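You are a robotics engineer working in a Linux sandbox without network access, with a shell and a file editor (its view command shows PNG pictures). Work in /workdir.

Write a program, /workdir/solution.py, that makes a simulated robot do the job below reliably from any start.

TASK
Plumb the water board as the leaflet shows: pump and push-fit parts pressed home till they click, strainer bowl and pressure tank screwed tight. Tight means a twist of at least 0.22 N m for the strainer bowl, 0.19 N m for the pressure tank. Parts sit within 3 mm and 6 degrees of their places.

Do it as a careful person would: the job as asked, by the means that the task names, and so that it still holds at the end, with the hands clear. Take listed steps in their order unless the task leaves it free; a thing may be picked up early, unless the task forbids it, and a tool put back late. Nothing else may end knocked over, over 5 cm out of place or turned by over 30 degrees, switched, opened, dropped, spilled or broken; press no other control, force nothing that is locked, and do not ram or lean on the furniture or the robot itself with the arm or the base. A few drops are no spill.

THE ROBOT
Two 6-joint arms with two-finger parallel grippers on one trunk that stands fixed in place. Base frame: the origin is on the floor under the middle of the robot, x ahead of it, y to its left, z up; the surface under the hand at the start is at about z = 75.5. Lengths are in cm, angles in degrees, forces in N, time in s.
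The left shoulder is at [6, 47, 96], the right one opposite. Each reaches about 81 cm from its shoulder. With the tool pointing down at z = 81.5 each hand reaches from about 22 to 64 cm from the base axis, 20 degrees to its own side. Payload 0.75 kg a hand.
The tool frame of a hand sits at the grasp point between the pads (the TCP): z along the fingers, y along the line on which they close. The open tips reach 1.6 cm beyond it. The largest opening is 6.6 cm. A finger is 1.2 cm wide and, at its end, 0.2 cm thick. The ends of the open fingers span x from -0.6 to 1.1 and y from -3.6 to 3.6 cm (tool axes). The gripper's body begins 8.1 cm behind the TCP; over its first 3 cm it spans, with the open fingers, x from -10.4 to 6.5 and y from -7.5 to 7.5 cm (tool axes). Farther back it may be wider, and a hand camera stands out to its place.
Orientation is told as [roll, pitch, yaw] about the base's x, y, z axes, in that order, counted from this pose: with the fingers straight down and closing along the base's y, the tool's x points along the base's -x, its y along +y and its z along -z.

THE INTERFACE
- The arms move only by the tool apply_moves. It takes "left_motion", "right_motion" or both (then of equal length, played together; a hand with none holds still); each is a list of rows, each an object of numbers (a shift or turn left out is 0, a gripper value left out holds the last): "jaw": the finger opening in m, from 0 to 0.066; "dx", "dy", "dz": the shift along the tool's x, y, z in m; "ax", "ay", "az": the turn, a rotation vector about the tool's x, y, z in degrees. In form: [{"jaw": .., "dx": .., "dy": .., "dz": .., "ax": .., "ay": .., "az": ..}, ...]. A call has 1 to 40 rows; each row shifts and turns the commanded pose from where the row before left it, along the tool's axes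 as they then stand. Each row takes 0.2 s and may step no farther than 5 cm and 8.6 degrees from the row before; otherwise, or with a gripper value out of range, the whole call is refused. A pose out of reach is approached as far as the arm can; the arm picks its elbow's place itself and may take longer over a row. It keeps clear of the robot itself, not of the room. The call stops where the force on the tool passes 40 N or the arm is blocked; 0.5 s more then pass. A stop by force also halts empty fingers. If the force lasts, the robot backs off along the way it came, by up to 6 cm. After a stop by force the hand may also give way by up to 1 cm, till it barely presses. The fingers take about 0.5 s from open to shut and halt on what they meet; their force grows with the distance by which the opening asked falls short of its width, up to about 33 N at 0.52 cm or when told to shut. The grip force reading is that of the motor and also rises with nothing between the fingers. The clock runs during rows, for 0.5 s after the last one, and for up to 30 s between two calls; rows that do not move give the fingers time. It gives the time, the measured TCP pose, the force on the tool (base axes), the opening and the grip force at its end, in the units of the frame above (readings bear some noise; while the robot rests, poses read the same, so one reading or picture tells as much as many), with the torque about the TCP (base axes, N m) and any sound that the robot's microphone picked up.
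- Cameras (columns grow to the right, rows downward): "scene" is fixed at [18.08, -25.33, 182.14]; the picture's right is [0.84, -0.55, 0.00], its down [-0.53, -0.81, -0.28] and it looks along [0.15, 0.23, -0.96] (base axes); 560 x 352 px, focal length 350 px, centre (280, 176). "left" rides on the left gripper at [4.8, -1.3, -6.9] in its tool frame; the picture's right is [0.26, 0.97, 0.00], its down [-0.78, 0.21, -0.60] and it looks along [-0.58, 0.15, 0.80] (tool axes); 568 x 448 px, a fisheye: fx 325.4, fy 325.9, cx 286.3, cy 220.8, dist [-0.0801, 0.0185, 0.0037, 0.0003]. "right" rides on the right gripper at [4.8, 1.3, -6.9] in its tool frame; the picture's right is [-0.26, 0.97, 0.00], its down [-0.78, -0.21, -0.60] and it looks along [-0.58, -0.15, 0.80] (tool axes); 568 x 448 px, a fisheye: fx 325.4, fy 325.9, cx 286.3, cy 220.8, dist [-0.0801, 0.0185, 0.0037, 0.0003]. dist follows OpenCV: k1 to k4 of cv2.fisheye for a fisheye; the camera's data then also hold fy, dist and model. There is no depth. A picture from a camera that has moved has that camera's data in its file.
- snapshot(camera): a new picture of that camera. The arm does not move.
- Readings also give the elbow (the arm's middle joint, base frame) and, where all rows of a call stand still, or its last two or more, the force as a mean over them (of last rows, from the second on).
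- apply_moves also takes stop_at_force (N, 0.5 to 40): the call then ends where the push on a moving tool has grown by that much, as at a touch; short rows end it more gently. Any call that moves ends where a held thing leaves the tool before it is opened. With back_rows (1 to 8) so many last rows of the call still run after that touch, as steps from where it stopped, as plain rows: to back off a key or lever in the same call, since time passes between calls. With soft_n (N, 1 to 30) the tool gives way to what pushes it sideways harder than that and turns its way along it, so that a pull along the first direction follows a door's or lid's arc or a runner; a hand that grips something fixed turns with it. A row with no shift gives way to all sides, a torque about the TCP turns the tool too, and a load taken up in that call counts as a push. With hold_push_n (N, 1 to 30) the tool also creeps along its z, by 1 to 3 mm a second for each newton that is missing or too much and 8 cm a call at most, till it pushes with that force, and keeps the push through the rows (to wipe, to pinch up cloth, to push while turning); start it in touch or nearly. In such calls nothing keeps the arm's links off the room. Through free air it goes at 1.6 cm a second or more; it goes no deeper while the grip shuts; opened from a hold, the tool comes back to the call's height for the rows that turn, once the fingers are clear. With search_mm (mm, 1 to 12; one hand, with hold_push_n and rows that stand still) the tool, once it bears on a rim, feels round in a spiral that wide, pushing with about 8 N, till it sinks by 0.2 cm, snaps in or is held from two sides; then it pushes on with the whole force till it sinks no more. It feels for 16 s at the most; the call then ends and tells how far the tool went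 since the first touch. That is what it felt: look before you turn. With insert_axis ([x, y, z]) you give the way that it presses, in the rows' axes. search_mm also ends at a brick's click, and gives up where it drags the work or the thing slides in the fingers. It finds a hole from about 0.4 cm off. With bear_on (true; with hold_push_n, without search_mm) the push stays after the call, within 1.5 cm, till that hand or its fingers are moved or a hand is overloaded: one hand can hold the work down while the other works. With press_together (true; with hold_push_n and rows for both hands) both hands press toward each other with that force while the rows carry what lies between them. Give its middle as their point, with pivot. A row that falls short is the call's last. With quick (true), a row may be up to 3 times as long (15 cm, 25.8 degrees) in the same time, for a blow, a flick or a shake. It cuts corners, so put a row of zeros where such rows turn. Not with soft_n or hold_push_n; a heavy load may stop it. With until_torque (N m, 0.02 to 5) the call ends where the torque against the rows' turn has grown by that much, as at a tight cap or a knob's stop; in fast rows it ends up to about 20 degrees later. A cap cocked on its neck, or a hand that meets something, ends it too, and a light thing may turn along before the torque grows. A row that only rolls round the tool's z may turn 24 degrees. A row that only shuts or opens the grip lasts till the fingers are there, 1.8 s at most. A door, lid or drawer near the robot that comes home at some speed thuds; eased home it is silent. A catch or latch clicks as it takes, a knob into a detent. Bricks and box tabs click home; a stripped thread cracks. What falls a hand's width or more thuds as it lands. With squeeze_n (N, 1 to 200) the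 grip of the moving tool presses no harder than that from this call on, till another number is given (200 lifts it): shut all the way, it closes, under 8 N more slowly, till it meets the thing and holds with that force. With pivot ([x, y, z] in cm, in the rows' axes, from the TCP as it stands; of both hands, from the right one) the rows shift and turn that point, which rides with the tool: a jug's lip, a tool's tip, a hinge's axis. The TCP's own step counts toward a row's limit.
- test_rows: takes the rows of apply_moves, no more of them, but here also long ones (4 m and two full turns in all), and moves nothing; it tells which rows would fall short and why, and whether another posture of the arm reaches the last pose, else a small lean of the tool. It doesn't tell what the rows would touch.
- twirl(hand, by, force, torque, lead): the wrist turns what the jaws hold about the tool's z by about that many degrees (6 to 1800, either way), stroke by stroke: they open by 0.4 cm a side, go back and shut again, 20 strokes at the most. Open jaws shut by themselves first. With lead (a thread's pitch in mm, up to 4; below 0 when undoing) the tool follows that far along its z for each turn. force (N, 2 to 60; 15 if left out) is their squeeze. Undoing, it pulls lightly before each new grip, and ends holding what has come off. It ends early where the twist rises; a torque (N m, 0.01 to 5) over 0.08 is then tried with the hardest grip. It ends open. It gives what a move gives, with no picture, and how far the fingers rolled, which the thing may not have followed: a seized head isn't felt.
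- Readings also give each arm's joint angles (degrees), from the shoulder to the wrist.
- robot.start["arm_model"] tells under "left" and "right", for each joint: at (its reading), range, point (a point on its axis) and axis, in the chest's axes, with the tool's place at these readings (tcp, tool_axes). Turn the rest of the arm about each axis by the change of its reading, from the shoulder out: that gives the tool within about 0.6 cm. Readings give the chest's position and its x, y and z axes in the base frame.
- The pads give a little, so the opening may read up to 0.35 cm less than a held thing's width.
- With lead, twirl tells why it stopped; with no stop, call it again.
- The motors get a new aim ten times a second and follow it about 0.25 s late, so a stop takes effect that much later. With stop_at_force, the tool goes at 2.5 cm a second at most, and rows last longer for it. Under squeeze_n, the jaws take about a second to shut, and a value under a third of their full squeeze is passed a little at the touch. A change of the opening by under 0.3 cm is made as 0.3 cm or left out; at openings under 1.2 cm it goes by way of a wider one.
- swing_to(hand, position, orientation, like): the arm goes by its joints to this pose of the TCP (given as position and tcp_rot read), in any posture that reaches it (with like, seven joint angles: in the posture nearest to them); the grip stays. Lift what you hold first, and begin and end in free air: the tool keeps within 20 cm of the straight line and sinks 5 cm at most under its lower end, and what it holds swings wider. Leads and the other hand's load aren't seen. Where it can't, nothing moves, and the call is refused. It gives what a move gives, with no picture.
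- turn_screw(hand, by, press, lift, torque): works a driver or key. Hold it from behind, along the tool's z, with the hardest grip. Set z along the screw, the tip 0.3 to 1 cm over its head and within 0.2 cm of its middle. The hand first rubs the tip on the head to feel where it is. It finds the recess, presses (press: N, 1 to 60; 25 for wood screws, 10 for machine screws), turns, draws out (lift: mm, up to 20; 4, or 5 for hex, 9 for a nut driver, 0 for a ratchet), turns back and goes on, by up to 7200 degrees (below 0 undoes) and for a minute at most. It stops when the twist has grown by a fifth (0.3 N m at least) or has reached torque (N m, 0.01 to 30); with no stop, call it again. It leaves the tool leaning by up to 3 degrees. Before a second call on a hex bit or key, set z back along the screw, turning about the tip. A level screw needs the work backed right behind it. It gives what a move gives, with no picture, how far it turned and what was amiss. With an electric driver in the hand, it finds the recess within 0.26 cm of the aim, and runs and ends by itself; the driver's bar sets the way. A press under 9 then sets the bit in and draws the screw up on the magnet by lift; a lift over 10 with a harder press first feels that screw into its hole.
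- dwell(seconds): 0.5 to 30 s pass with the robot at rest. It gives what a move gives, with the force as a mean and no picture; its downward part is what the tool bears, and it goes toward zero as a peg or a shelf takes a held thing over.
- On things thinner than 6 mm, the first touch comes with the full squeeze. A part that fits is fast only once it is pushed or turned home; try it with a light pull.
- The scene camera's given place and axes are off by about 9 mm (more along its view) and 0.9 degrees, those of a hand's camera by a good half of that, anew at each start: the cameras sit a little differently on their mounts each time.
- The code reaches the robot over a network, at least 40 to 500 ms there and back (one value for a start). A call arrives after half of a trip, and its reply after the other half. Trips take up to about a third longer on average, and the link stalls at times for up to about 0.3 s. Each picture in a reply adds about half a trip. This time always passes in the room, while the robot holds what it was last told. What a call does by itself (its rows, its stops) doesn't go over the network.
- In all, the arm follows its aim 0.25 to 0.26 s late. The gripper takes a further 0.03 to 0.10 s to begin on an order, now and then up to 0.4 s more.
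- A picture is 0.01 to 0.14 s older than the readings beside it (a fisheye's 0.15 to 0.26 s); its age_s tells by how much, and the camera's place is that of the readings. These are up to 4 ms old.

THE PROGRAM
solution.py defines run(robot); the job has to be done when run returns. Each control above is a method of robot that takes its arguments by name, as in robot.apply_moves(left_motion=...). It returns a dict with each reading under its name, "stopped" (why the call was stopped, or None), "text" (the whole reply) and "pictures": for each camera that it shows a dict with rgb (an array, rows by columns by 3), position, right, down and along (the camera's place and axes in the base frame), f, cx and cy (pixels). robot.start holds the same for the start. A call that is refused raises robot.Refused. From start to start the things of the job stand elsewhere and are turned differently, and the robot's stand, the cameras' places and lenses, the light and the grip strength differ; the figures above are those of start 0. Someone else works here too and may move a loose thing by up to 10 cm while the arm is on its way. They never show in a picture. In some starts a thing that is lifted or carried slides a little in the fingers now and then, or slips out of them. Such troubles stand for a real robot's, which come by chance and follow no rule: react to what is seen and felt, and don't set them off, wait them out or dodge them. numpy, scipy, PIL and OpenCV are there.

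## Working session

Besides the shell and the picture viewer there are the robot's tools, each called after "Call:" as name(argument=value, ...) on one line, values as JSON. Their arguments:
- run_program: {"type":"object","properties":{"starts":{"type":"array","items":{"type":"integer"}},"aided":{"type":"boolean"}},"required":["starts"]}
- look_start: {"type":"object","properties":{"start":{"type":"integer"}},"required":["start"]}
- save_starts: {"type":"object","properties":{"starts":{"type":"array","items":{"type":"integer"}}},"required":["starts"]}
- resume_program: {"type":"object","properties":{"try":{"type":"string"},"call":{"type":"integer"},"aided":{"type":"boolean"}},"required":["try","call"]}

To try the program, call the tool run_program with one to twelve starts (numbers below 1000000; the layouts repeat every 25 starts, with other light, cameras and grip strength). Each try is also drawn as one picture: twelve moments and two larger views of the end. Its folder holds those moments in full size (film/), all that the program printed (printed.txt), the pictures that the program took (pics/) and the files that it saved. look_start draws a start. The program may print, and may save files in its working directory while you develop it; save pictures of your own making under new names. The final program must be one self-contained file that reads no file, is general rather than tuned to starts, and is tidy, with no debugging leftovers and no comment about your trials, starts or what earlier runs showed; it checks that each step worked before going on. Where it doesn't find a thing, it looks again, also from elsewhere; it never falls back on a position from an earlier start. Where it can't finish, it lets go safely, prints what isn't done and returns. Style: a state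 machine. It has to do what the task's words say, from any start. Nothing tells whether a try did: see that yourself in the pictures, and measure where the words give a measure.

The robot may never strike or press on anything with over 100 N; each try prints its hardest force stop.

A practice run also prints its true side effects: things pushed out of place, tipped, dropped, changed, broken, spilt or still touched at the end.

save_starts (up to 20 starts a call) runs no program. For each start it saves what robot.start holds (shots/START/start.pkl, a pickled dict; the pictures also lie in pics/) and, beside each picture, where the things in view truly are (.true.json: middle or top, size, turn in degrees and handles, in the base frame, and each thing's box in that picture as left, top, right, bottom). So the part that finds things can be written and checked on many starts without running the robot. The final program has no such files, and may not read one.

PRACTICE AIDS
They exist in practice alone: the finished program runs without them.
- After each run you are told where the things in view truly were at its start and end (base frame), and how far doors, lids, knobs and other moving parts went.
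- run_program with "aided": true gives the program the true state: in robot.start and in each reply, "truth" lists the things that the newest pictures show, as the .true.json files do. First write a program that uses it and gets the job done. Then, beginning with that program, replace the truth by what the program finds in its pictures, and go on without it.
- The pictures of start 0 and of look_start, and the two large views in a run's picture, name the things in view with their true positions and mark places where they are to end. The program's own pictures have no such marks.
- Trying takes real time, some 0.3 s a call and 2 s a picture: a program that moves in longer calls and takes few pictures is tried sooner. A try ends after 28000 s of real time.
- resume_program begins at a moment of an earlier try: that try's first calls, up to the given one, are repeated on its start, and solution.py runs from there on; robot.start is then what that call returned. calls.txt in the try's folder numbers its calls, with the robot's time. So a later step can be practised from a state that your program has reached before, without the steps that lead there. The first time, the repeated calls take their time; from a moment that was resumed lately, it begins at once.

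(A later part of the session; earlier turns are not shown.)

View /workdir/tmp/m.png

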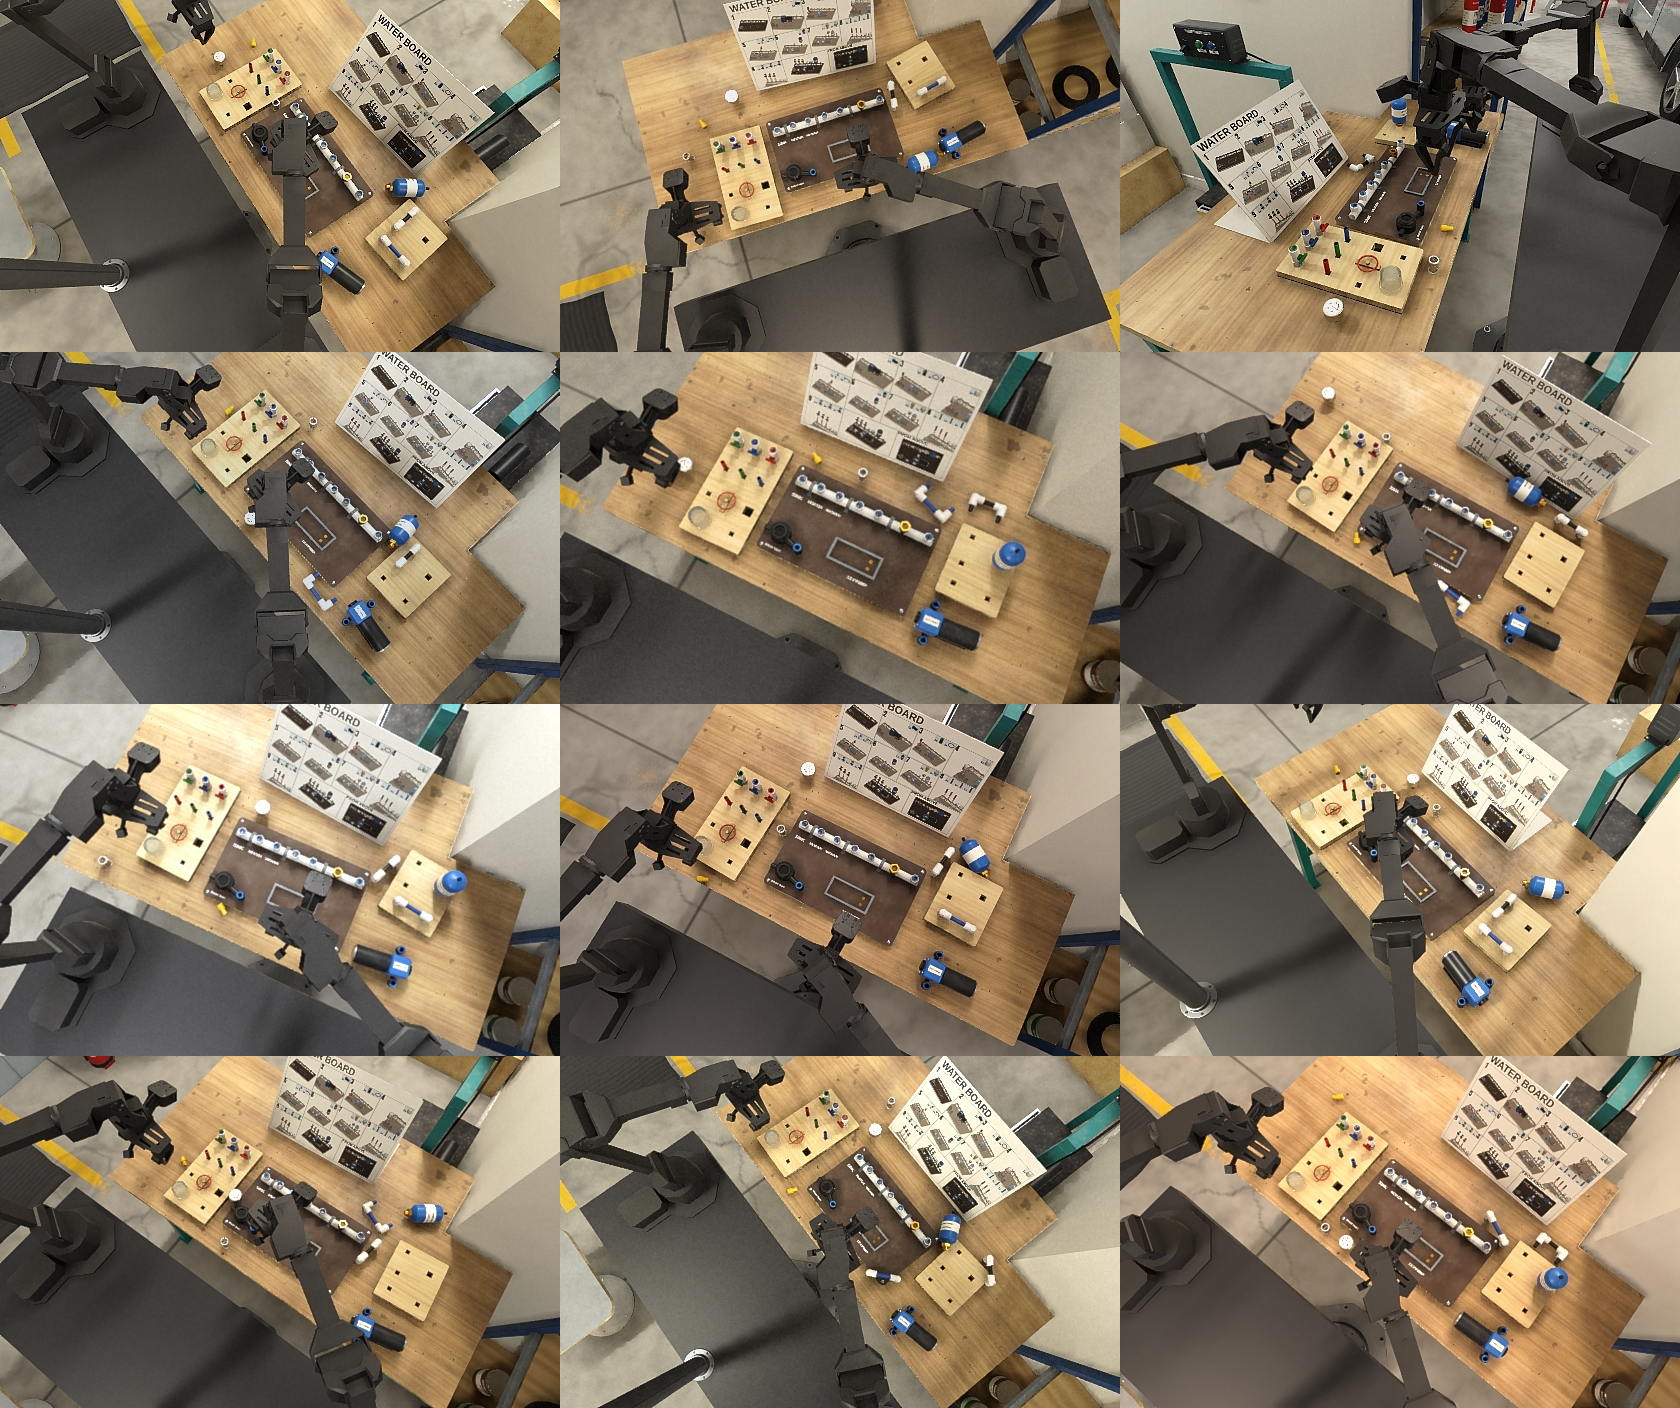

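View /workdir/tmp/a.png

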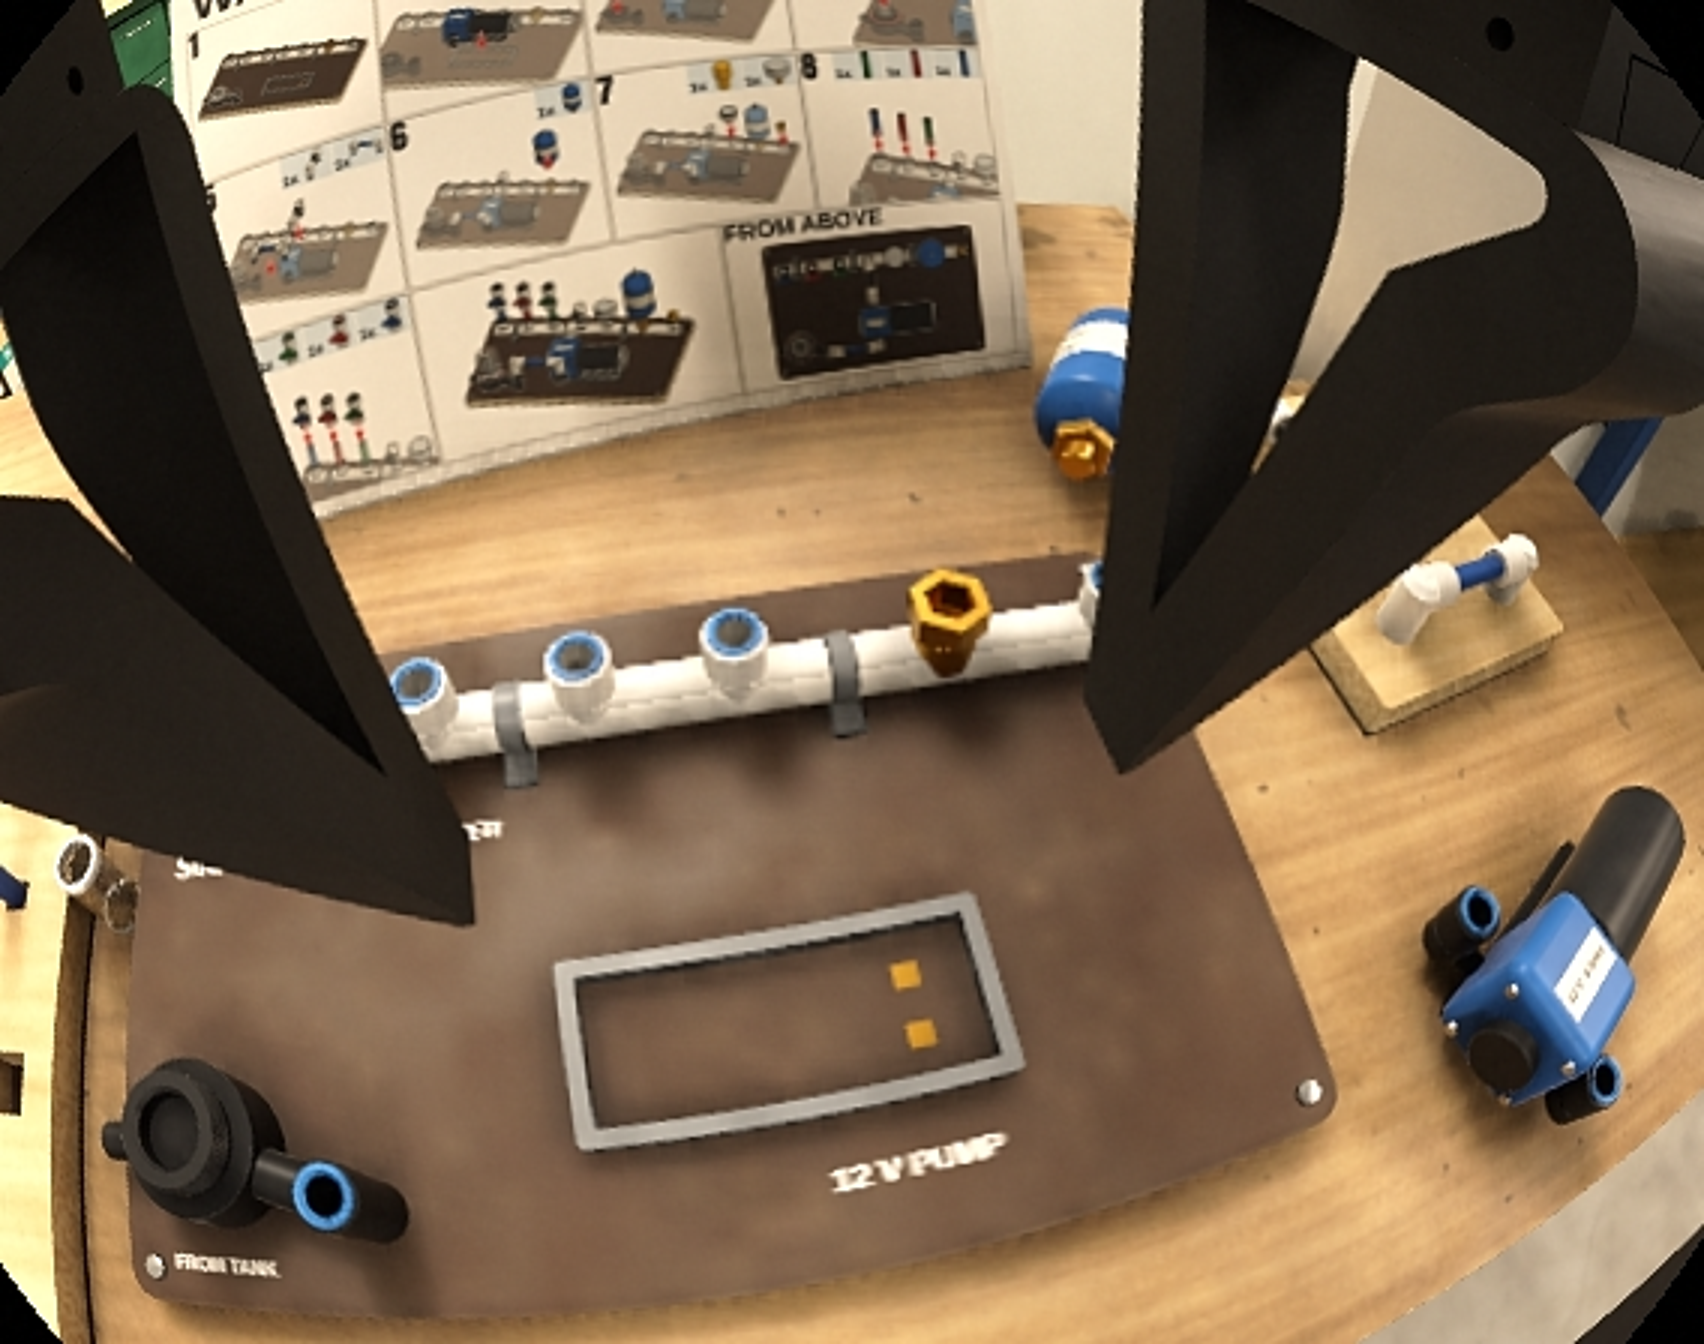

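```bash
cd /workdir; cat > tmp/tab.py <<'E'
import json,collections,pickle
T={}
for i in range(40):
    d={}
    for c in ['scene','left','right']:
        for t in json.load(open(f'shots/{i}/pics/000_{c}.true.json'))['things']:
            d[(t['name'],tuple(t['centre']))]=t
    T[i]=d
names=sorted({k[0] for d in T.values() for k in d})
print(names)
for n in names:
    if 'valve' in n and 'red' not in n: continue
    print('==',n)
    for i in range(25):
        print(i,' | '.join(f"{t['centre']} y{t['yaw']:.0f} t{t['tilt']} {t['foot_top_z']}"+(str({k:v for k,v in t.items() if k not in('name','centre','size','yaw','tilt','foot_top_z','box')}) if len(t)>7 else '') for k,t in T[i].items() if k[0]==n))
E
python3 tmp/tab.py
```

```text
['blanking stop', 'blue-handled stop valve', 'green-handled stop valve', 'long link pipe', 'parts board', 'pressure gauge', 'pressure tank', 'red-handled stop valve', 'riser pipe', 'sealing ring', 'short link pipe', 'strainer bowl', 'strainer screen', 'trim glue can', 'water pump']
== blanking stop
0 [53.1, 48.1, 74.9] y56 t90 [74.0, 75.8]
1 [71.5, 40.7, 74.9] y19 t90 [74.0, 75.8]
2 [35.8, 7.3, 74.9] y-165 t90 [74.0, 75.8]
3 [50.0, 28.6, 74.9] y7 t90 [74.0, 75.8]
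4 [64.0, 17.5, 74.9] y59 t90 [74.0, 75.8]
5 [33.8, 4.2, 74.9] y124 t90 [73.8, 75.9]
6 [28.9, 23.4, 74.9] y-123 t90 [74.0, 75.8]
7 [33.3, 46.3, 74.9] y-67 t90 [74.0, 75.8]
8 [50.9, 47.2, 74.9] y67 t90 [74.0, 75.8]
9 [45.6, 44.4, 74.9] y-124 t90 [74.0, 75.8]
10 [31.7, 27.8, 74.9] y-18 t90 [74.0, 75.8]
11 [70.6, 46.9, 74.9] y140 t90 [74.0, 75.8]
12 [56.9, 20.6, 74.9] y111 t90 [73.8, 75.9]
13 [71.1, 37.3, 74.9] y67 t90 [74.0, 75.8]
14 [71.5, 31.5, 74.9] y-119 t90 [74.0, 75.8]
15 [76.0, 42.0, 74.9] y165 t90 [74.0, 75.8]
16 [37.1, 24.0, 74.9] y11 t90 [74.0, 75.8]
17 [36.8, 14.1, 74.9] y-69 t90 [74.0, 75.8]
18 [70.8, 17.1, 74.9] y68 t90 [74.0, 75.8]
19 [29.2, 29.4, 74.9] y-43 t90 [74.0, 75.8]
20 [31.4, 15.5, 74.9] y-16 t90 [74.0, 75.8]
21 [60.8, 31.7, 74.9] y49 t90 [74.0, 75.8]
22 [62.8, 16.1, 74.9] y-39 t90 [73.6, 76.1]
23 [57.4, 22.1, 74.9] y-141 t90 [74.0, 75.8]
24 [40.5, 33.2, 74.9] y-69 t90 [74.0, 75.8]
== long link pipe
0 [49.1, -37.1, 77.0] y-83 t0 [74.5, 79.6]
1 [59.6, -35.8, 77.0] y-78 t0 [74.5, 79.6]
2 [56.9, -35.2, 77.0] y-88 t0 [74.5, 79.6]
3 [32.2, -33.4, 75.0] y-97 t90 [74.0, 76.1]
4 [66.3, -15.8, 75.0] y-113 t90 [74.0, 76.1]
5 [32.1, -27.3, 75.0] y83 t90 [74.0, 76.1]
6 [49.5, -23.7, 77.0] y-99 t0 [74.5, 79.6]
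7 [55.3, -23.4, 77.0] y-92 t0 [74.5, 79.6]
8 [48.4, -31.6, 77.0] y-84 t0 [74.5, 79.6]
9 [65.8, -18.8, 75.0] y-117 t90 [74.0, 76.1]
10 [37.7, -12.8, 76.6] y130 t0 [74.0, 79.1]
11 [66.9, -17.1, 76.6] y-115 t0 [74.0, 79.1]
12 [43.5, -32.5, 77.0] y-90 t0 [74.5, 79.6]
13 [52.0, -33.5, 77.0] y-77 t0 [74.5, 79.6]
14 [52.9, -30.8, 77.0] y-83 t0 [74.5, 79.6]
15 [50.4, -39.1, 77.0] y-72 t0 [74.5, 79.6]
16 [67.7, -12.4, 75.0] y93 t90 [74.0, 76.1]
17 [40.1, -21.6, 75.0] y-31 t90 [74.0, 76.1]
18 [47.7, -47.7, 77.0] y-94 t0 [74.5, 79.6]
19 [54.4, -30.2, 77.0] y-88 t0 [74.5, 79.6]
20 [51.9, -32.8, 77.0] y-78 t0 [74.5, 79.6]
21 [51.0, -51.8, 77.0] y-80 t0 [74.5, 79.6]
22 [35.9, -17.1, 75.0] y-28 t90 [74.0, 76.1]
23 [52.5, -34.4, 77.0] y-87 t0 [74.5, 79.6]
24 [29.2, -26.4, 75.0] y-81 t90 [74.0, 76.1]
== parts board
0 [42.5, 32.5, 75.9] y-90 t0 [74.0, 77.8]
1 [49.7, 31.5, 75.9] y-92 t0 [74.0, 77.8]
2 [54.3, 26.5, 75.9] y-88 t0 [74.0, 77.8]
3 [47.5, 17.5, 75.9] y-90 t0 [74.0, 77.8]
4 
5 [47.9, 18.2, 75.9] y-93 t0 [74.0, 77.8]
6 [48.0, 43.1, 75.9] y-93 t0 [74.0, 77.8]
7 [53.0, 45.4, 75.9] y-93 t0 [74.0, 77.8]
8 [44.1, 32.1, 75.9] y-90 t0 [74.0, 77.8]
9 [47.5, 32.5, 75.9] y-90 t0 [74.0, 77.8]
10 [48.0, 40.6, 75.9] y-92 t0 [74.0, 77.8]
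11 [52.5, 32.5, 75.9] y-90 t0 [74.0, 77.8]
12 [47.3, 34.0, 75.9] y-86 t0 [74.0, 77.8]
13 [47.5, 37.5, 75.9] y-90 t0 [74.0, 77.8]
14 [46.4, 35.9, 75.9] y-88 t0 [74.0, 77.8]
15 [48.1, 32.8, 75.9] y-88 t0 [74.0, 77.8]
16 [53.6, 37.0, 75.9] y-93 t0 [74.0, 77.8]
17 [49.7, 31.8, 75.9] y-92 t0 [74.0, 77.8]
18 [46.9, 18.1, 75.9] y-88 t0 [74.0, 77.8]
19 [48.9, 36.5, 75.9] y-91 t0 [74.0, 77.8]
20 [47.5, 37.5, 75.9] y-90 t0 [74.0, 77.8]
21 [45.9, 17.7, 75.9] y-85 t0 [74.0, 77.8]
22 [47.5, 37.5, 75.9] y-90 t0 [74.0, 77.8]
23 [58.5, -34.1, 75.1] y-87 t0 [74.0, 76.2]
24 [48.3, 16.3, 75.9] y-88 t0 [74.0, 77.8]
== pressure gauge
0 [39.3, 47.3, 76.4] y-74 t0 [74.0, 78.7]
1 [76.3, 28.2, 76.4] y-20 t0 [74.0, 78.7]
2 [51.1, 40.4, 76.4] y-55 t0 [74.0, 78.7]
3 [31.1, -4.1, 76.4] y-75 t0 [74.0, 78.7]
4 [46.0, 46.4, 76.4] y160 t0 [74.0, 78.7]
5 [67.8, 34.7, 76.4] y-159 t0 [74.0, 78.7]
6 [59.5, 25.1, 76.4] y101 t0 [74.0, 78.7]
7 [76.1, 34.3, 76.4] y-94 t0 [74.0, 78.7]
8 [66.7, 25.7, 76.4] y122 t0 [74.0, 78.7]
9 [44.7, 21.4, 76.4] y-17 t0 [74.0, 78.7]
10 [65.8, 26.8, 76.4] y-23 t0 [74.0, 78.7]
11 [36.6, 13.5, 76.4] y156 t0 [74.0, 78.7]
12 [29.8, 8.4, 76.4] y127 t0 [74.0, 78.7]
13 [42.2, 52.3, 76.4] y134 t0 [74.0, 78.7]
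14 [31.6, 26.0, 76.4] y-55 t0 [74.0, 78.7]
15 [65.7, 15.4, 76.4] y-69 t0 [74.0, 78.7]
16 [31.9, 12.1, 76.4] y-28 t0 [74.0, 78.7]
17 [51.1, 45.3, 76.4] y164 t0 [74.0, 78.7]
18 [41.9, 33.3, 76.4] y-71 t0 [74.0, 78.7]
19 [29.3, 12.9, 76.4] y-43 t0 [74.0, 78.7]
20 [60.6, 50.4, 76.4] y171 t0 [74.0, 78.7]
21 [68.1, 6.9, 76.4] y-28 t0 [74.0, 78.7]
22 [39.1, 54.2, 76.4] y-74 t0 [74.0, 78.7]
23 [41.4, 50.2, 76.4] y175 t0 [74.0, 78.7]
24 [62.9, -7.4, 76.1] y27 t90 [73.5, 78.8]
== pressure tank
0 [64.8, -24.3, 76.8] y-35 t90 [74.0, 79.6]
1 [36.9, -25.3, 76.8] y93 t90 [74.0, 79.6]
2 [67.0, -38.9, 81.9] y-88 t0 [75.2, 88.6]
3 [62.5, -36.8, 77.3] y-49 t98 [73.0, 81.5]
4 [58.5, -36.5, 81.9] y-90 t0 [75.2, 88.6]
5 [70.2, -31.8, 76.8] y-5 t90 [72.9, 80.7]
6 [58.8, -29.3, 81.9] y-99 t0 [75.2, 88.6]
7 [74.9, -20.8, 76.8] y147 t90 [73.0, 80.5]
8 [71.6, -28.8, 76.8] y38 t90 [73.3, 80.3]
9 [74.7, -30.7, 76.8] y-146 t90 [73.4, 80.2]
10 [64.0, -14.5, 77.2] y-43 t96 [72.6, 81.7]
11 [63.5, -36.5, 81.9] y-90 t0 [75.2, 88.6]
12 [56.0, -27.7, 79.0] y-153 t90 [76.1, 81.9]
13 [71.6, -32.7, 76.8] y7 t90 [73.0, 80.5]
14 [72.4, -32.9, 76.8] y-7 t90 [72.8, 80.7]
15 [71.1, -38.6, 76.8] y-7 t90 [73.5, 80.0]
16 [71.7, -40.1, 76.8] y-29 t90 [73.2, 80.4]
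17 [77.6, -34.3, 76.8] y15 t90 [73.0, 80.5]
18 [72.6, -25.9, 76.8] y175 t90 [73.5, 80.0]
19 [74.7, -31.9, 77.1] y-60 t96 [73.1, 81.2]
20 [72.0, -35.2, 76.8] y1 t90 [73.0, 80.5]
21 [71.1, -36.4, 76.8] y151 t90 [73.8, 79.7]
22 [67.2, -29.8, 76.8] y-5 t90 [73.5, 80.0]
23 [62.7, -37.8, 81.9] y-87 t0 [75.2, 88.6]
24 [67.7, -23.4, 76.8] y36 t90 [72.8, 80.8]
== red-handled stop valve
0 [53.3, 27.3, 79.0] y-90 t0 [76.2, 81.8]
1 [60.4, 26.0, 79.0] y-92 t0 [76.2, 81.8]
2 [65.3, 21.6, 79.0] y-88 t0 [76.2, 81.8]
3 [58.3, 12.3, 79.0] y-90 t0 [76.2, 81.8]
4 [57.8, 26.8, 79.0] y-89 t0 [76.2, 81.8]
5 [58.4, 12.4, 79.0] y-93 t0 [76.2, 81.8]
6 [58.6, 37.4, 79.0] y-93 t0 [76.2, 81.8]
7 [63.5, 39.7, 79.0] y-93 t0 [76.2, 81.8]
8 [54.9, 26.9, 79.0] y-90 t0 [76.2, 81.8]
9 [58.3, 27.3, 79.0] y-90 t0 [76.2, 81.8]
10 [58.7, 35.1, 79.0] y-92 t0 [76.2, 81.8]
11 [63.3, 27.3, 79.0] y-90 t0 [76.2, 81.8]
12 [58.5, 29.6, 79.0] y-86 t0 [76.2, 81.8]
13 [58.3, 32.3, 79.0] y-90 t0 [76.2, 81.8]
14 [57.4, 31.1, 79.0] y-88 t0 [76.2, 81.8]
15 [59.1, 27.9, 79.0] y-88 t0 [76.2, 81.8]
16 [64.1, 31.3, 79.0] y-93 t0 [76.2, 81.8]
17 [60.4, 26.3, 79.0] y-92 t0 [76.2, 81.8]
18 [58.0, 13.3, 79.0] y-88 t0 [76.2, 81.8]
19 [59.6, 31.0, 79.0] y-91 t0 [76.2, 81.8]
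20 [58.3, 32.3, 79.0] y-90 t0 [76.2, 81.8]
21 [57.2, 13.4, 79.0] y-85 t0 [76.2, 81.8]
22 [58.3, 32.3, 79.0] y-90 t0 [76.2, 81.8]
23 [63.3, 27.3, 79.0] y-90 t0 [76.2, 81.8]
24 [59.3, 11.5, 79.0] y-88 t0 [76.2, 81.8]
== riser pipe
0 [46.0, 27.3, 77.5] y-90 t0 [74.4, 80.6] | [46.0, 37.7, 77.5] y-90 t0 [74.4, 80.6] | [46.0, 32.5, 77.5] y-90 t0 [74.4, 80.6]
1 [53.4, 36.6, 77.5] y-92 t0 [74.4, 80.6] | [53.2, 31.4, 77.5] y-92 t0 [74.4, 80.6]
2 [58.0, 21.4, 77.5] y-88 t0 [74.4, 80.6] | [57.6, 31.8, 77.5] y-88 t0 [74.4, 80.6] | [57.8, 26.6, 77.5] y-88 t0 [74.4, 80.6]
3 [51.0, 12.3, 77.5] y-90 t0 [74.4, 80.6] | [51.0, 22.7, 77.5] y-90 t0 [74.4, 80.6] | [51.0, 17.5, 77.5] y-90 t0 [74.4, 80.6]
4 [50.5, 26.7, 77.5] y-89 t0 [74.4, 80.6] | [50.3, 37.1, 77.5] y-89 t0 [74.4, 80.6] | [50.4, 31.9, 77.5] y-89 t0 [74.4, 80.6]
5 [51.1, 12.8, 77.5] y-93 t0 [74.4, 80.6] | [51.7, 23.2, 77.5] y-93 t0 [74.4, 80.6] | [51.4, 18.0, 77.5] y-93 t0 [74.4, 80.6]
6 [51.2, 37.7, 77.5] y-93 t0 [74.4, 80.6] | [51.7, 48.1, 77.5] y-93 t0 [74.4, 80.6] | [51.5, 42.9, 77.5] y-93 t0 [74.4, 80.6]
7 [56.2, 40.1, 77.5] y-93 t0 [74.4, 80.6] | [56.7, 50.5, 77.5] y-93 t0 [74.4, 80.6] | [56.5, 45.3, 77.5] y-93 t0 [74.4, 80.6]
8 [47.6, 26.9, 77.5] y-90 t0 [74.4, 80.6] | [47.6, 37.3, 77.5] y-90 t0 [74.4, 80.6] | [47.6, 32.1, 77.5] y-90 t0 [74.4, 80.6]
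9 [51.0, 27.3, 77.5] y-90 t0 [74.4, 80.6] | [51.0, 37.7, 77.5] y-90 t0 [74.4, 80.6] | [51.0, 32.5, 77.5] y-90 t0 [74.4, 80.6]
10 [51.3, 35.3, 77.5] y-92 t0 [74.4, 80.6] | [51.6, 45.7, 77.5] y-92 t0 [74.4, 80.6] | [51.5, 40.5, 77.5] y-92 t0 [74.4, 80.6]
11 [56.0, 27.3, 77.5] y-90 t0 [74.4, 80.6] | [56.0, 37.7, 77.5] y-90 t0 [74.4, 80.6] | [56.0, 32.5, 77.5] y-90 t0 [74.4, 80.6]
12 [51.1, 29.1, 77.5] y-86 t0 [74.4, 80.6] | [50.4, 39.4, 77.5] y-86 t0 [74.4, 80.6] | [50.8, 34.3, 77.5] y-86 t0 [74.4, 80.6]
13 [51.0, 32.3, 77.5] y-90 t0 [74.4, 80.6] | [51.0, 42.7, 77.5] y-90 t0 [74.4, 80.6] | [51.0, 37.5, 77.5] y-90 t0 [74.4, 80.6]
14 [50.1, 30.9, 77.5] y-88 t0 [74.4, 80.6] | [49.7, 41.2, 77.5] y-88 t0 [74.4, 80.6] | [49.9, 36.1, 77.5] y-88 t0 [74.4, 80.6]
15 [51.8, 27.7, 77.5] y-88 t0 [74.4, 80.6] | [51.5, 38.1, 77.5] y-88 t0 [74.4, 80.6] | [51.6, 32.9, 77.5] y-88 t0 [74.4, 80.6]
16 [56.8, 31.6, 77.5] y-93 t0 [74.4, 80.6] | [57.3, 42.0, 77.5] y-93 t0 [74.4, 80.6] | [57.1, 36.8, 77.5] y-93 t0 [74.4, 80.6]
17 [53.0, 26.5, 77.5] y-92 t0 [74.4, 80.6] | [53.3, 36.9, 77.5] y-92 t0 [74.4, 80.6] | [53.2, 31.7, 77.5] y-92 t0 [74.4, 80.6]
18 [50.6, 13.0, 77.5] y-88 t0 [74.4, 80.6] | [50.2, 23.4, 77.5] y-88 t0 [74.4, 80.6] | [50.4, 18.2, 77.5] y-88 t0 [74.4, 80.6]
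19 [52.2, 31.2, 77.5] y-91 t0 [74.4, 80.6] | [52.5, 41.6, 77.5] y-91 t0 [74.4, 80.6] | [52.4, 36.4, 77.5] y-91 t0 [74.4, 80.6]
20 [51.0, 32.3, 77.5] y-90 t0 [74.4, 80.6] | [51.0, 42.7, 77.5] y-90 t0 [74.4, 80.6] | [51.0, 37.5, 77.5] y-90 t0 [74.4, 80.6]
21 [49.9, 12.8, 77.5] y-85 t0 [74.4, 80.6] | [49.0, 23.2, 77.5] y-85 t0 [74.4, 80.6] | [49.4, 18.0, 77.5] y-85 t0 [74.4, 80.6]
22 [51.0, 32.3, 77.5] y-90 t0 [74.4, 80.6] | [51.0, 42.7, 77.5] y-90 t0 [74.4, 80.6] | [51.0, 37.5, 77.5] y-90 t0 [74.4, 80.6]
23 [56.0, 27.3, 77.5] y-90 t0 [74.4, 80.6] | [56.0, 37.7, 77.5] y-90 t0 [74.4, 80.6] | [56.0, 32.5, 77.5] y-90 t0 [74.4, 80.6]
24 [52.0, 11.2, 77.5] y-88 t0 [74.4, 80.6] | [51.6, 21.6, 77.5] y-88 t0 [74.4, 80.6] | [51.8, 16.4, 77.5] y-88 t0 [74.4, 80.6]
== sealing ring
0 [38.0, 33.0, 77.2] y-90 t0 [77.0, 77.4]
1 [45.2, 32.1, 77.2] y-92 t0 [77.0, 77.4]
2 [49.8, 26.8, 77.2] y-88 t0 [77.0, 77.4]
3 [43.0, 18.0, 77.2] y-90 t0 [77.0, 77.4]
4 [42.4, 32.2, 77.2] y-89 t0 [77.0, 77.4]
5 [43.4, 18.9, 77.2] y-93 t0 [77.0, 77.4]
6 [43.5, 43.8, 77.2] y-93 t0 [77.0, 77.4]
7 [48.5, 46.2, 77.2] y-93 t0 [77.0, 77.4]
8 [39.6, 32.6, 77.2] y-90 t0 [77.0, 77.4]
9 [43.0, 33.0, 77.2] y-90 t0 [77.0, 77.4]
10 [43.5, 41.2, 77.2] y-92 t0 [77.0, 77.4]
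11 [48.0, 33.0, 77.2] y-90 t0 [77.0, 77.4]
12 [42.8, 34.2, 77.2] y-86 t0 [77.0, 77.4]
13 [43.0, 38.0, 77.2] y-90 t0 [77.0, 77.4]
14 [41.9, 36.3, 77.2] y-88 t0 [77.0, 77.4]
15 [43.6, 33.2, 77.2] y-88 t0 [77.0, 77.4]
16 [49.1, 37.8, 77.2] y-93 t0 [77.0, 77.4]
17 [45.2, 32.5, 77.2] y-92 t0 [77.0, 77.4]
18 [42.4, 18.4, 77.2] y-88 t0 [77.0, 77.4]
19 [44.4, 37.1, 77.2] y-91 t0 [77.0, 77.4]
20 [43.0, 38.0, 77.2] y-90 t0 [77.0, 77.4]
21 [41.4, 17.8, 77.2] y-85 t0 [77.0, 77.4]
22 [43.0, 38.0, 77.2] y-90 t0 [77.0, 77.4]
23 [48.0, 33.0, 77.2] y-90 t0 [77.0, 77.4]
24 [43.8, 16.6, 77.2] y-88 t0 [77.0, 77.4]
== short link pipe
0 [57.7, -31.5, 77.0] y-83 t0 [74.5, 79.6]
1 [60.8, -22.6, 76.6] y81 t0 [74.0, 79.1]
2 [70.7, -12.4, 75.0] y162 t90 [74.0, 76.1]
3 [57.7, -43.0, 77.0] y-90 t0 [74.5, 79.6]
4 [70.7, -28.7, 75.0] y1 t90 [74.0, 76.1]
5 [67.4, -47.5, 76.6] y174 t0 [74.0, 79.1]
6 [57.3, -13.3, 76.6] y-114 t0 [74.0, 79.1]
7 [69.1, -13.0, 76.6] y-100 t0 [74.0, 79.1]
8 [57.1, -26.2, 77.0] y-84 t0 [74.5, 79.6]
9 [53.4, -22.3, 76.6] y-103 t0 [74.0, 79.1]
10 [65.5, -32.2, 76.8] y-38 t4 [73.9, 79.8]
11 [72.8, -32.8, 75.0] y-2 t90 [74.0, 76.1]
12 [60.0, -12.1, 75.0] y167 t90 [74.0, 76.1]
13 [62.7, -11.2, 76.6] y19 t0 [74.0, 79.1]
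14 [68.1, 10.4, 75.0] y171 t90 [74.0, 76.1]
15 [66.6, -18.8, 75.0] y-115 t90 [74.0, 76.1]
16 [59.7, -31.6, 77.0] y-84 t0 [74.5, 79.6]
17 [70.8, -16.0, 75.0] y9 t90 [74.0, 76.1]
18 [69.0, -42.9, 75.0] y32 t90 [74.0, 76.1]
19 [58.2, -15.8, 76.6] y117 t0 [74.0, 79.1]
20 [66.1, -11.4, 75.0] y152 t90 [74.0, 76.1]
21 [59.3, -45.8, 77.0] y-80 t0 [74.5, 79.6]
22 [64.9, -15.1, 75.0] y26 t90 [74.0, 76.1]
23 [69.2, -18.5, 75.0] y147 t90 [74.0, 76.1]
24 [68.4, -43.3, 76.6] y14 t0 [74.0, 79.1]
== strainer bowl
0 [31.0, 36.5, 78.6] y-90 t0 [76.2, 81.0]
1 [38.3, 35.8, 78.6] y-92 t0 [76.2, 81.0]
2 [42.7, 30.1, 78.6] y-88 t0 [76.2, 81.0]
3 [36.0, 21.5, 78.6] y-90 t0 [76.2, 81.0]
4 [35.3, 35.6, 78.6] y-89 t0 [76.2, 81.0]
5 [36.6, 22.8, 78.6] y-93 t0 [76.2, 81.0]
6 [36.7, 47.6, 78.6] y-93 t0 [76.2, 81.0]
7 [41.7, 50.0, 78.6] y-93 t0 [76.2, 81.0]
8 [32.6, 36.1, 78.6] y-90 t0 [76.2, 81.0]
9 [36.0, 36.5, 78.6] y-90 t0 [76.2, 81.0]
10 [36.6, 44.9, 78.6] y-92 t0 [76.2, 81.0]
11 [41.0, 36.5, 78.6] y-90 t0 [76.2, 81.0]
12 [35.5, 37.2, 78.6] y-86 t0 [76.2, 81.0]
13 [36.0, 41.5, 78.6] y-90 t0 [76.2, 81.0]
14 [34.7, 39.5, 78.6] y-88 t0 [76.2, 81.0]
15 [36.5, 36.5, 78.6] y-88 t0 [76.2, 81.0]
16 [42.3, 41.6, 78.6] y-93 t0 [76.2, 81.0]
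17 [38.3, 36.2, 78.6] y-92 t0 [76.2, 81.0]
18 [35.3, 21.7, 78.6] y-88 t0 [76.2, 81.0]
19 [37.5, 40.7, 78.6] y-91 t0 [76.2, 81.0]
20 [36.0, 41.5, 78.6] y-90 t0 [76.2, 81.0]
21 [34.2, 20.7, 78.6] y-85 t0 [76.2, 81.0]
22 [36.0, 41.5, 78.6] y-90 t0 [76.2, 81.0]
23 [41.0, 36.5, 78.6] y-90 t0 [76.2, 81.0]
24 [36.7, 19.8, 78.6] y-88 t0 [76.2, 81.0]
== strainer screen
0 [46.2, 22.2, 76.0] y-139 t0 [74.0, 78.0]
1 [61.6, 47.6, 76.0] y-117 t0 [74.0, 78.0]
2 [35.5, 21.0, 76.0] y-95 t0 [74.0, 78.0]
3 [66.3, 6.9, 76.0] y105 t0 [74.0, 78.0]
4 [64.5, 4.2, 76.0] y-15 t0 [74.0, 78.0]
5 [64.5, 12.2, 76.0] y-63 t0 [74.0, 78.0]
6 [27.5, 59.1, 76.0] y-27 t0 [74.0, 78.0]
7 [56.4, 32.8, 76.0] y60 t0 [74.0, 78.0]
8 [65.4, 12.4, 76.0] y-143 t0 [74.0, 78.0]
9 [30.8, 14.9, 76.0] y67 t0 [74.0, 78.0]
10 [76.9, 31.7, 76.0] y59 t0 [74.0, 78.0]
11 [36.2, 21.0, 76.0] y-144 t0 [74.0, 78.0]
12 [54.2, 50.9, 76.0] y-127 t0 [74.0, 78.0]
13 [31.1, 16.7, 76.0] y-34 t0 [74.0, 78.0]
14 [31.5, 17.8, 76.0] y-6 t0 [74.0, 78.0]
15 [30.3, -13.9, 76.0] y-129 t0 [74.0, 78.0]
16 [32.8, 37.6, 76.0] y178 t0 [74.0, 78.0]
17 [69.0, 12.7, 76.0] y162 t0 [74.0, 78.0]
18 [59.6, 30.5, 76.0] y145 t0 [74.0, 78.0]
19 [57.9, 54.6, 76.0] y132 t0 [74.0, 78.0]
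20 [40.8, 53.7, 76.0] y-140 t0 [74.0, 78.0]
21 [70.8, -19.1, 76.0] y80 t0 [74.0, 78.0]
22 [64.3, 21.9, 76.0] y-146 t0 [74.0, 78.0]
23 [48.7, 44.8, 76.0] y-31 t0 [74.0, 78.0]
24 [54.1, 32.7, 76.0] y-68 t0 [74.0, 78.0]
== trim glue can
0 
1 
2 
3 
4 [38.2, -92.0, 105.9] y-79 t0 [95.0, 116.9]
5 
6 
7 
8 
9 
10 
11 
12 
13 
14 
15 
16 
17 
18 
19 
20 
21 
22 
23 
24 
== water pump
0 [32.1, -33.2, 77.2] y-70 t0 [74.0, 80.4]
1 [40.6, -39.6, 77.2] y-79 t0 [74.0, 80.4]
2 [40.6, -38.9, 77.2] y177 t0 [74.0, 80.4]
3 [35.4, -49.7, 77.2] y-98 t0 [74.0, 80.4]
4 [37.1, -30.5, 77.2] y-87 t0 [74.0, 80.4]
5 [35.1, -50.3, 77.2] y-85 t0 [74.0, 80.4]
6 [33.4, -21.1, 77.2] y96 t0 [74.0, 80.4]
7 [40.3, -27.4, 77.2] y-88 t0 [74.0, 80.4]
8 [35.0, -34.7, 77.2] y85 t0 [74.0, 80.4]
9 [34.3, -36.2, 77.2] y-79 t0 [74.0, 80.4]
10 [34.8, -31.5, 77.2] y-77 t0 [74.0, 80.4]
11 [40.4, -31.1, 77.2] y93 t0 [74.0, 80.4]
12 [31.1, -33.1, 77.2] y-88 t0 [74.0, 80.4]
13 [33.8, -27.4, 77.2] y125 t0 [74.0, 80.4]
14 [35.2, -34.1, 77.2] y146 t0 [74.0, 80.4]
15 [35.6, -36.1, 77.2] y-83 t0 [74.0, 80.4]
16 [38.7, -31.5, 77.2] y-83 t0 [74.0, 80.4]
17 [40.7, -36.7, 77.2] y-94 t0 [74.0, 80.4]
18 [35.5, -44.5, 77.2] y-83 t0 [74.0, 80.4]
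19 [42.4, -31.8, 77.2] y95 t0 [74.0, 80.4]
20 [37.0, -27.9, 77.2] y-68 t0 [74.0, 80.4]
21 [36.5, -48.3, 77.2] y-90 t0 [74.0, 80.4]
22 [35.4, -31.7, 77.2] y174 t0 [74.0, 80.4]
23 [37.8, -33.0, 77.2] y90 t0 [74.0, 80.4]
24 [34.9, -51.4, 77.2] y-77 t0 [74.0, 80.4]
```

```bash
cd /workdir; mkdir -p dev; cat > dev/lib0.py <<'E'
import numpy as np, time, os, json, pickle
from scipy.spatial.transform import Rotation as Rot
R0=np.diag([-1.,1,-1])
def rpy2R(r): return Rot.from_euler('xyz',r,degrees=True).as_matrix()@R0
def R2rpy(R): return Rot.from_matrix(R@R0).as_euler('xyz',degrees=True)
class Bot:
    def __init__(s,robot):
        s.r=robot; s.last=robot.start
        s.cmd={h:s.pose(h) for h in('left','right')}
    def pose(s,h): return np.array(s.last[h+'_position'],float),rpy2R(s.last[h+'_tcp_rot'])
    def rows(s,p0,R0_,p1,R1,step=4.0,ang=8.0,nmin=1):
        rv=Rot.from_matrix(R0_.T@R1).as_rotvec()
        n=max(nmin,int(np.ceil(np.linalg.norm(p1-p0)/step)),int(np.ceil(np.degrees(np.linalg.norm(rv))/ang)))
        out=[];R=R0_
        for i in range(n):
            d=R.T@(p1-p0)/n/100; a=np.degrees(rv)/n
            out.append(dict(dx=d[0],dy=d[1],dz=d[2],ax=a[0],ay=a[1],az=a[2]))
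            R=R@Rot.from_rotvec(rv/n).as_matrix()
        return [{k:float(v) for k,v in r.items()} for r in out]
    def go(s,h,p,R,jaw=None,frm='meas',step=4.0,**kw):
        p0,Rs=s.pose(h) if frm=='meas' else s.cmd[h]
        rows=s.rows(p0,Rs,np.array(p,float),R,step)
        if jaw is not None: rows[0]['jaw']=jaw/100
        t=time.time()
        s.last=s.r.apply_moves(**{h+'_motion':rows},**kw)
        s.cmd[h]=(np.array(p,float),R)
        q,Q=s.pose(h)
        print(f'go {h} {np.round(p,2)} {np.round(R2rpy(R),1)} -> {q} {s.last[h+"_tcp_rot"]} F{s.last[h+"_contact_force"]} st={s.last["stopped"]} pics={list(s.last.get("pictures",{}))} t={s.last["time"]} real={time.time()-t:.1f}')
        return s.last
E
cat > solution.py <<'E'
import sys,os
print(os.getcwd(), os.listdir('.'), __file__ if '__file__' in globals() else None, os.path.exists('/workdir/dev/lib0.py'), os.cpu_count())
E
cat dev/lib0.py >> solution.py; cat >> solution.py <<'E'
def run(robot):
    b=Bot(robot)
    print([a for a in dir(robot) if not a.startswith('_')])
    r=b.go('right',[45,-5,100],rpy2R([0,0,0])); print(r['text']); print(r.keys())
    for i in range(3):
        b.last=robot.apply_moves(right_motion=[{}]); print(b.pose('right')[0],b.last['right_tcp_rot'])
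    r=b.go('right',[55,-3,100],rpy2R([0,-20,0]))
    t=time.time(); r=robot.snapshot(camera='right'); print(r['text'],r.keys(),time.time()-t)
    r=b.go('right',[60,-3,95],rpy2R([0,-30,10]))
    r=robot.snapshot(camera='right')
    r=b.go('right',[60,-3,100],rpy2R([0,-30,10]))
    r=robot.snapshot(camera='right')
    r=robot.snapshot(camera='scene')
    print(robot.start.get('truth'))
E
```

```text
(no output)
```

Call:
run_program(starts=[0], aided=true)

```text
start 0: the program ran to its end; ended at 6 s after 11 calls; force stops 0; side effects: none; picture: runs/004_start0/film.png
truly, at the start (base frame, cm): sealing ring middle [38.0, 33.0, 77.2], turned -90.0 degrees; strainer screen middle [46.2, 22.2, 76.0], turned -139.0 degrees; water pump middle [32.1, -33.2, 77.2], turned -70.0 degrees; strainer bowl middle [31.0, 36.5, 78.6], turned -90.0 degrees; long link pipe middle [49.1, -37.1, 77.0], turned -83.0 degrees; short link pipe middle [57.7, -31.5, 77.0], turned -83.0 degrees; pressure tank middle [64.8, -24.3, 76.8], turned -35.0 degrees; pressure gauge middle [39.3, 47.3, 76.4], turned -74.0 degrees; blanking stop middle [53.1, 48.1, 74.9], turned 56.0 degrees; riser pipe middle [46.0, 27.3, 77.5], turned -90.0 degrees; riser pipe middle [46.0, 37.7, 77.5], turned -90.0 degrees; riser pipe middle [46.0, 32.5, 77.5], turned -90.0 degrees; blue-handled stop valve middle [53.3, 32.5, 79.0], turned -90.0 degrees; red-handled stop valve middle [53.3, 27.3, 79.0], turned -90.0 degrees; green-handled stop valve middle [53.3, 37.7, 79.0], turned -90.0 degrees; parts board middle [42.5, 32.5, 75.9], turned -90.0 degrees
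truly, at the end (base frame, cm): sealing ring middle [38.0, 33.0, 77.2], turned -90.0 degrees; strainer screen middle [46.2, 22.2, 76.0], turned -139.0 degrees; water pump middle [32.1, -33.2, 77.2], turned -70.0 degrees; strainer bowl middle [31.0, 36.5, 78.6], turned -90.0 degrees; long link pipe middle [49.1, -37.1, 77.0], turned -83.0 degrees; short link pipe middle [57.7, -31.5, 77.0], turned -83.0 degrees; pressure tank middle [64.8, -24.3, 76.8], turned -35.0 degrees; pressure gauge middle [39.3, 47.3, 76.4], turned -74.0 degrees; blanking stop middle [53.1, 48.1, 74.9], turned 56.0 degrees; riser pipe middle [46.0, 27.3, 77.5], turned -90.0 degrees; riser pipe middle [46.0, 37.7, 77.5], turned -90.0 degrees; riser pipe middle [46.0, 32.5, 77.5], turned -90.0 degrees; blue-handled stop valve middle [53.3, 32.5, 79.0], turned -90.0 degrees; red-handled stop valve middle [53.3, 27.3, 79.0], turned -90.0 degrees; green-handled stop valve middle [53.3, 37.7, 79.0], turned -90.0 degrees; parts board middle [42.5, 32.5, 75.9], turned -90.0 degrees
, 'taken', 'truth', 'pictures']) 2.0048489570617676
go right [60 -3 95] [  0. -30.  10.] -> [43.3  -4.66 99.42] [0.7, -1.6, 0.4] F[-0.5, 0.3, 2.3] st=None pics=[] t=5.3 real=1.8
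go right [ 60  -3 100] [  0. -30.  10.] -> [43.55 -4.73 98.82] [0.2, -1.5, 0.4] F[1.0, 0.4, 1.0] st=None pics=[] t=6.2 real=1.6
[{'name': 'sealing ring', 'centre': [38.0, 33.0, 77.2], 'size': [5.0, 5.0, 0.4], 'yaw': -90.0, 'tilt': 0, 'foot_top_z': [77.0, 77.4]}, {'name': 'strainer screen', 'centre': [46.2, 22.2, 76.0], 'size': [2.4, 2.4, 4.0], 'yaw': -139.0, 'tilt': 0, 'foot_top_z': [74.0, 78.0]}, {'name': 'water pump', 'centre': [32.1, -33.2, 77.2], 'size': [15.6, 11.2, 6.4], 'yaw': -70.0, 'tilt': 0, 'foot_top_z': [74.0, 80.4]}, {'name': 'strainer bowl', 'centre': [31.0, 36.5, 78.6], 'size': [5.2, 5.2, 4.8], 'yaw': -90.0, 'tilt': 0, 'foot_top_z': [76.2, 81.0]}, {'name': 'long link pipe', 'centre': [49.1, -37.1, 77.0], 'size': [11.1, 2.1, 5.1], 'yaw': -83.0, 'tilt': 0, 'foot_top_z': [74.5, 79.6]}, {'name': 'short link pipe', 'centre': [57.7, -31.5, 77.0], 'size': [2.1, 9.6, 5.1], 'yaw': -83.0, 'tilt': 0, 'foot_top_z': [74.5, 79.6]}, {'name': 'pressure tank', 'centre': [64.8, -24.3, 76.8], 'size': [5.6, 5.6, 13.4], 'yaw': -35.0, 'tilt': 90, 'foot_top_z': [74.0, 79.6]}, {'name': 'pressure gauge', 'centre': [39.3, 47.3, 76.4], 'size': [4.2, 4.2, 4.7], 'yaw': -74.0, 'tilt': 0, 'foot_top_z': [74.0, 78.7]}, {'name': 'blanking stop', 'centre': [53.1, 48.1, 74.9], 'size': [1.8, 1.8, 3.3], 'yaw': 56.0, 'tilt': 90, 'foot_top_z': [74.0, 75.8]}, {'name': 'riser pipe', 'centre': [46.0, 27.3, 77.5], 'size': [1.2, 1.2, 6.2], 'yaw': -90.0, 'tilt': 0, 'foot_top_z': [74.4, 80.6]}, {'name': 'riser pipe', 'centre': [46.0, 37.7, 77.5], 'size': [1.2, 1.2, 6.2], 'yaw': -90.0, 'tilt': 0, 'foot_top_z': [74.4, 80.6]}, {'name': 'riser pipe', 'centre': [46.0, 32.5, 77.5], 'size': [1.2, 1.2, 6.2], 'yaw': -90.0, 'tilt': 0, 'foot_top_z': [74.4, 80.6]}, {'name': 'blue-handled stop valve', 'centre': [53.3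, 32.5, 79.0], 'size': [3.0, 3.5, 5.6], 'yaw': -90.0, 'tilt': 0, 'foot_top_z': [76.2, 81.8]}, {'name': 'red-handled stop valve', 'centre': [53.3, 27.3, 79.0], 'size': [3.0, 3.5, 5.6], 'yaw': -90.0, 'tilt': 0, 'foot_top_z': [76.2, 81.8]}, {'name': 'green-handled stop valve', 'centre': [53.3, 37.7, 79.0], 'size': [3.0, 3.5, 5.6], 'yaw': -90.0, 'tilt': 0, 'foot_top_z': [76.2, 81.8]}, {'name': 'parts board', 'centre': [42.5, 32.5, 75.9], 'size': [17.0, 31.0, 3.8], 'yaw': -90.0, 'tilt': 0, 'foot_top_z': [74.0, 77.8]}]
```

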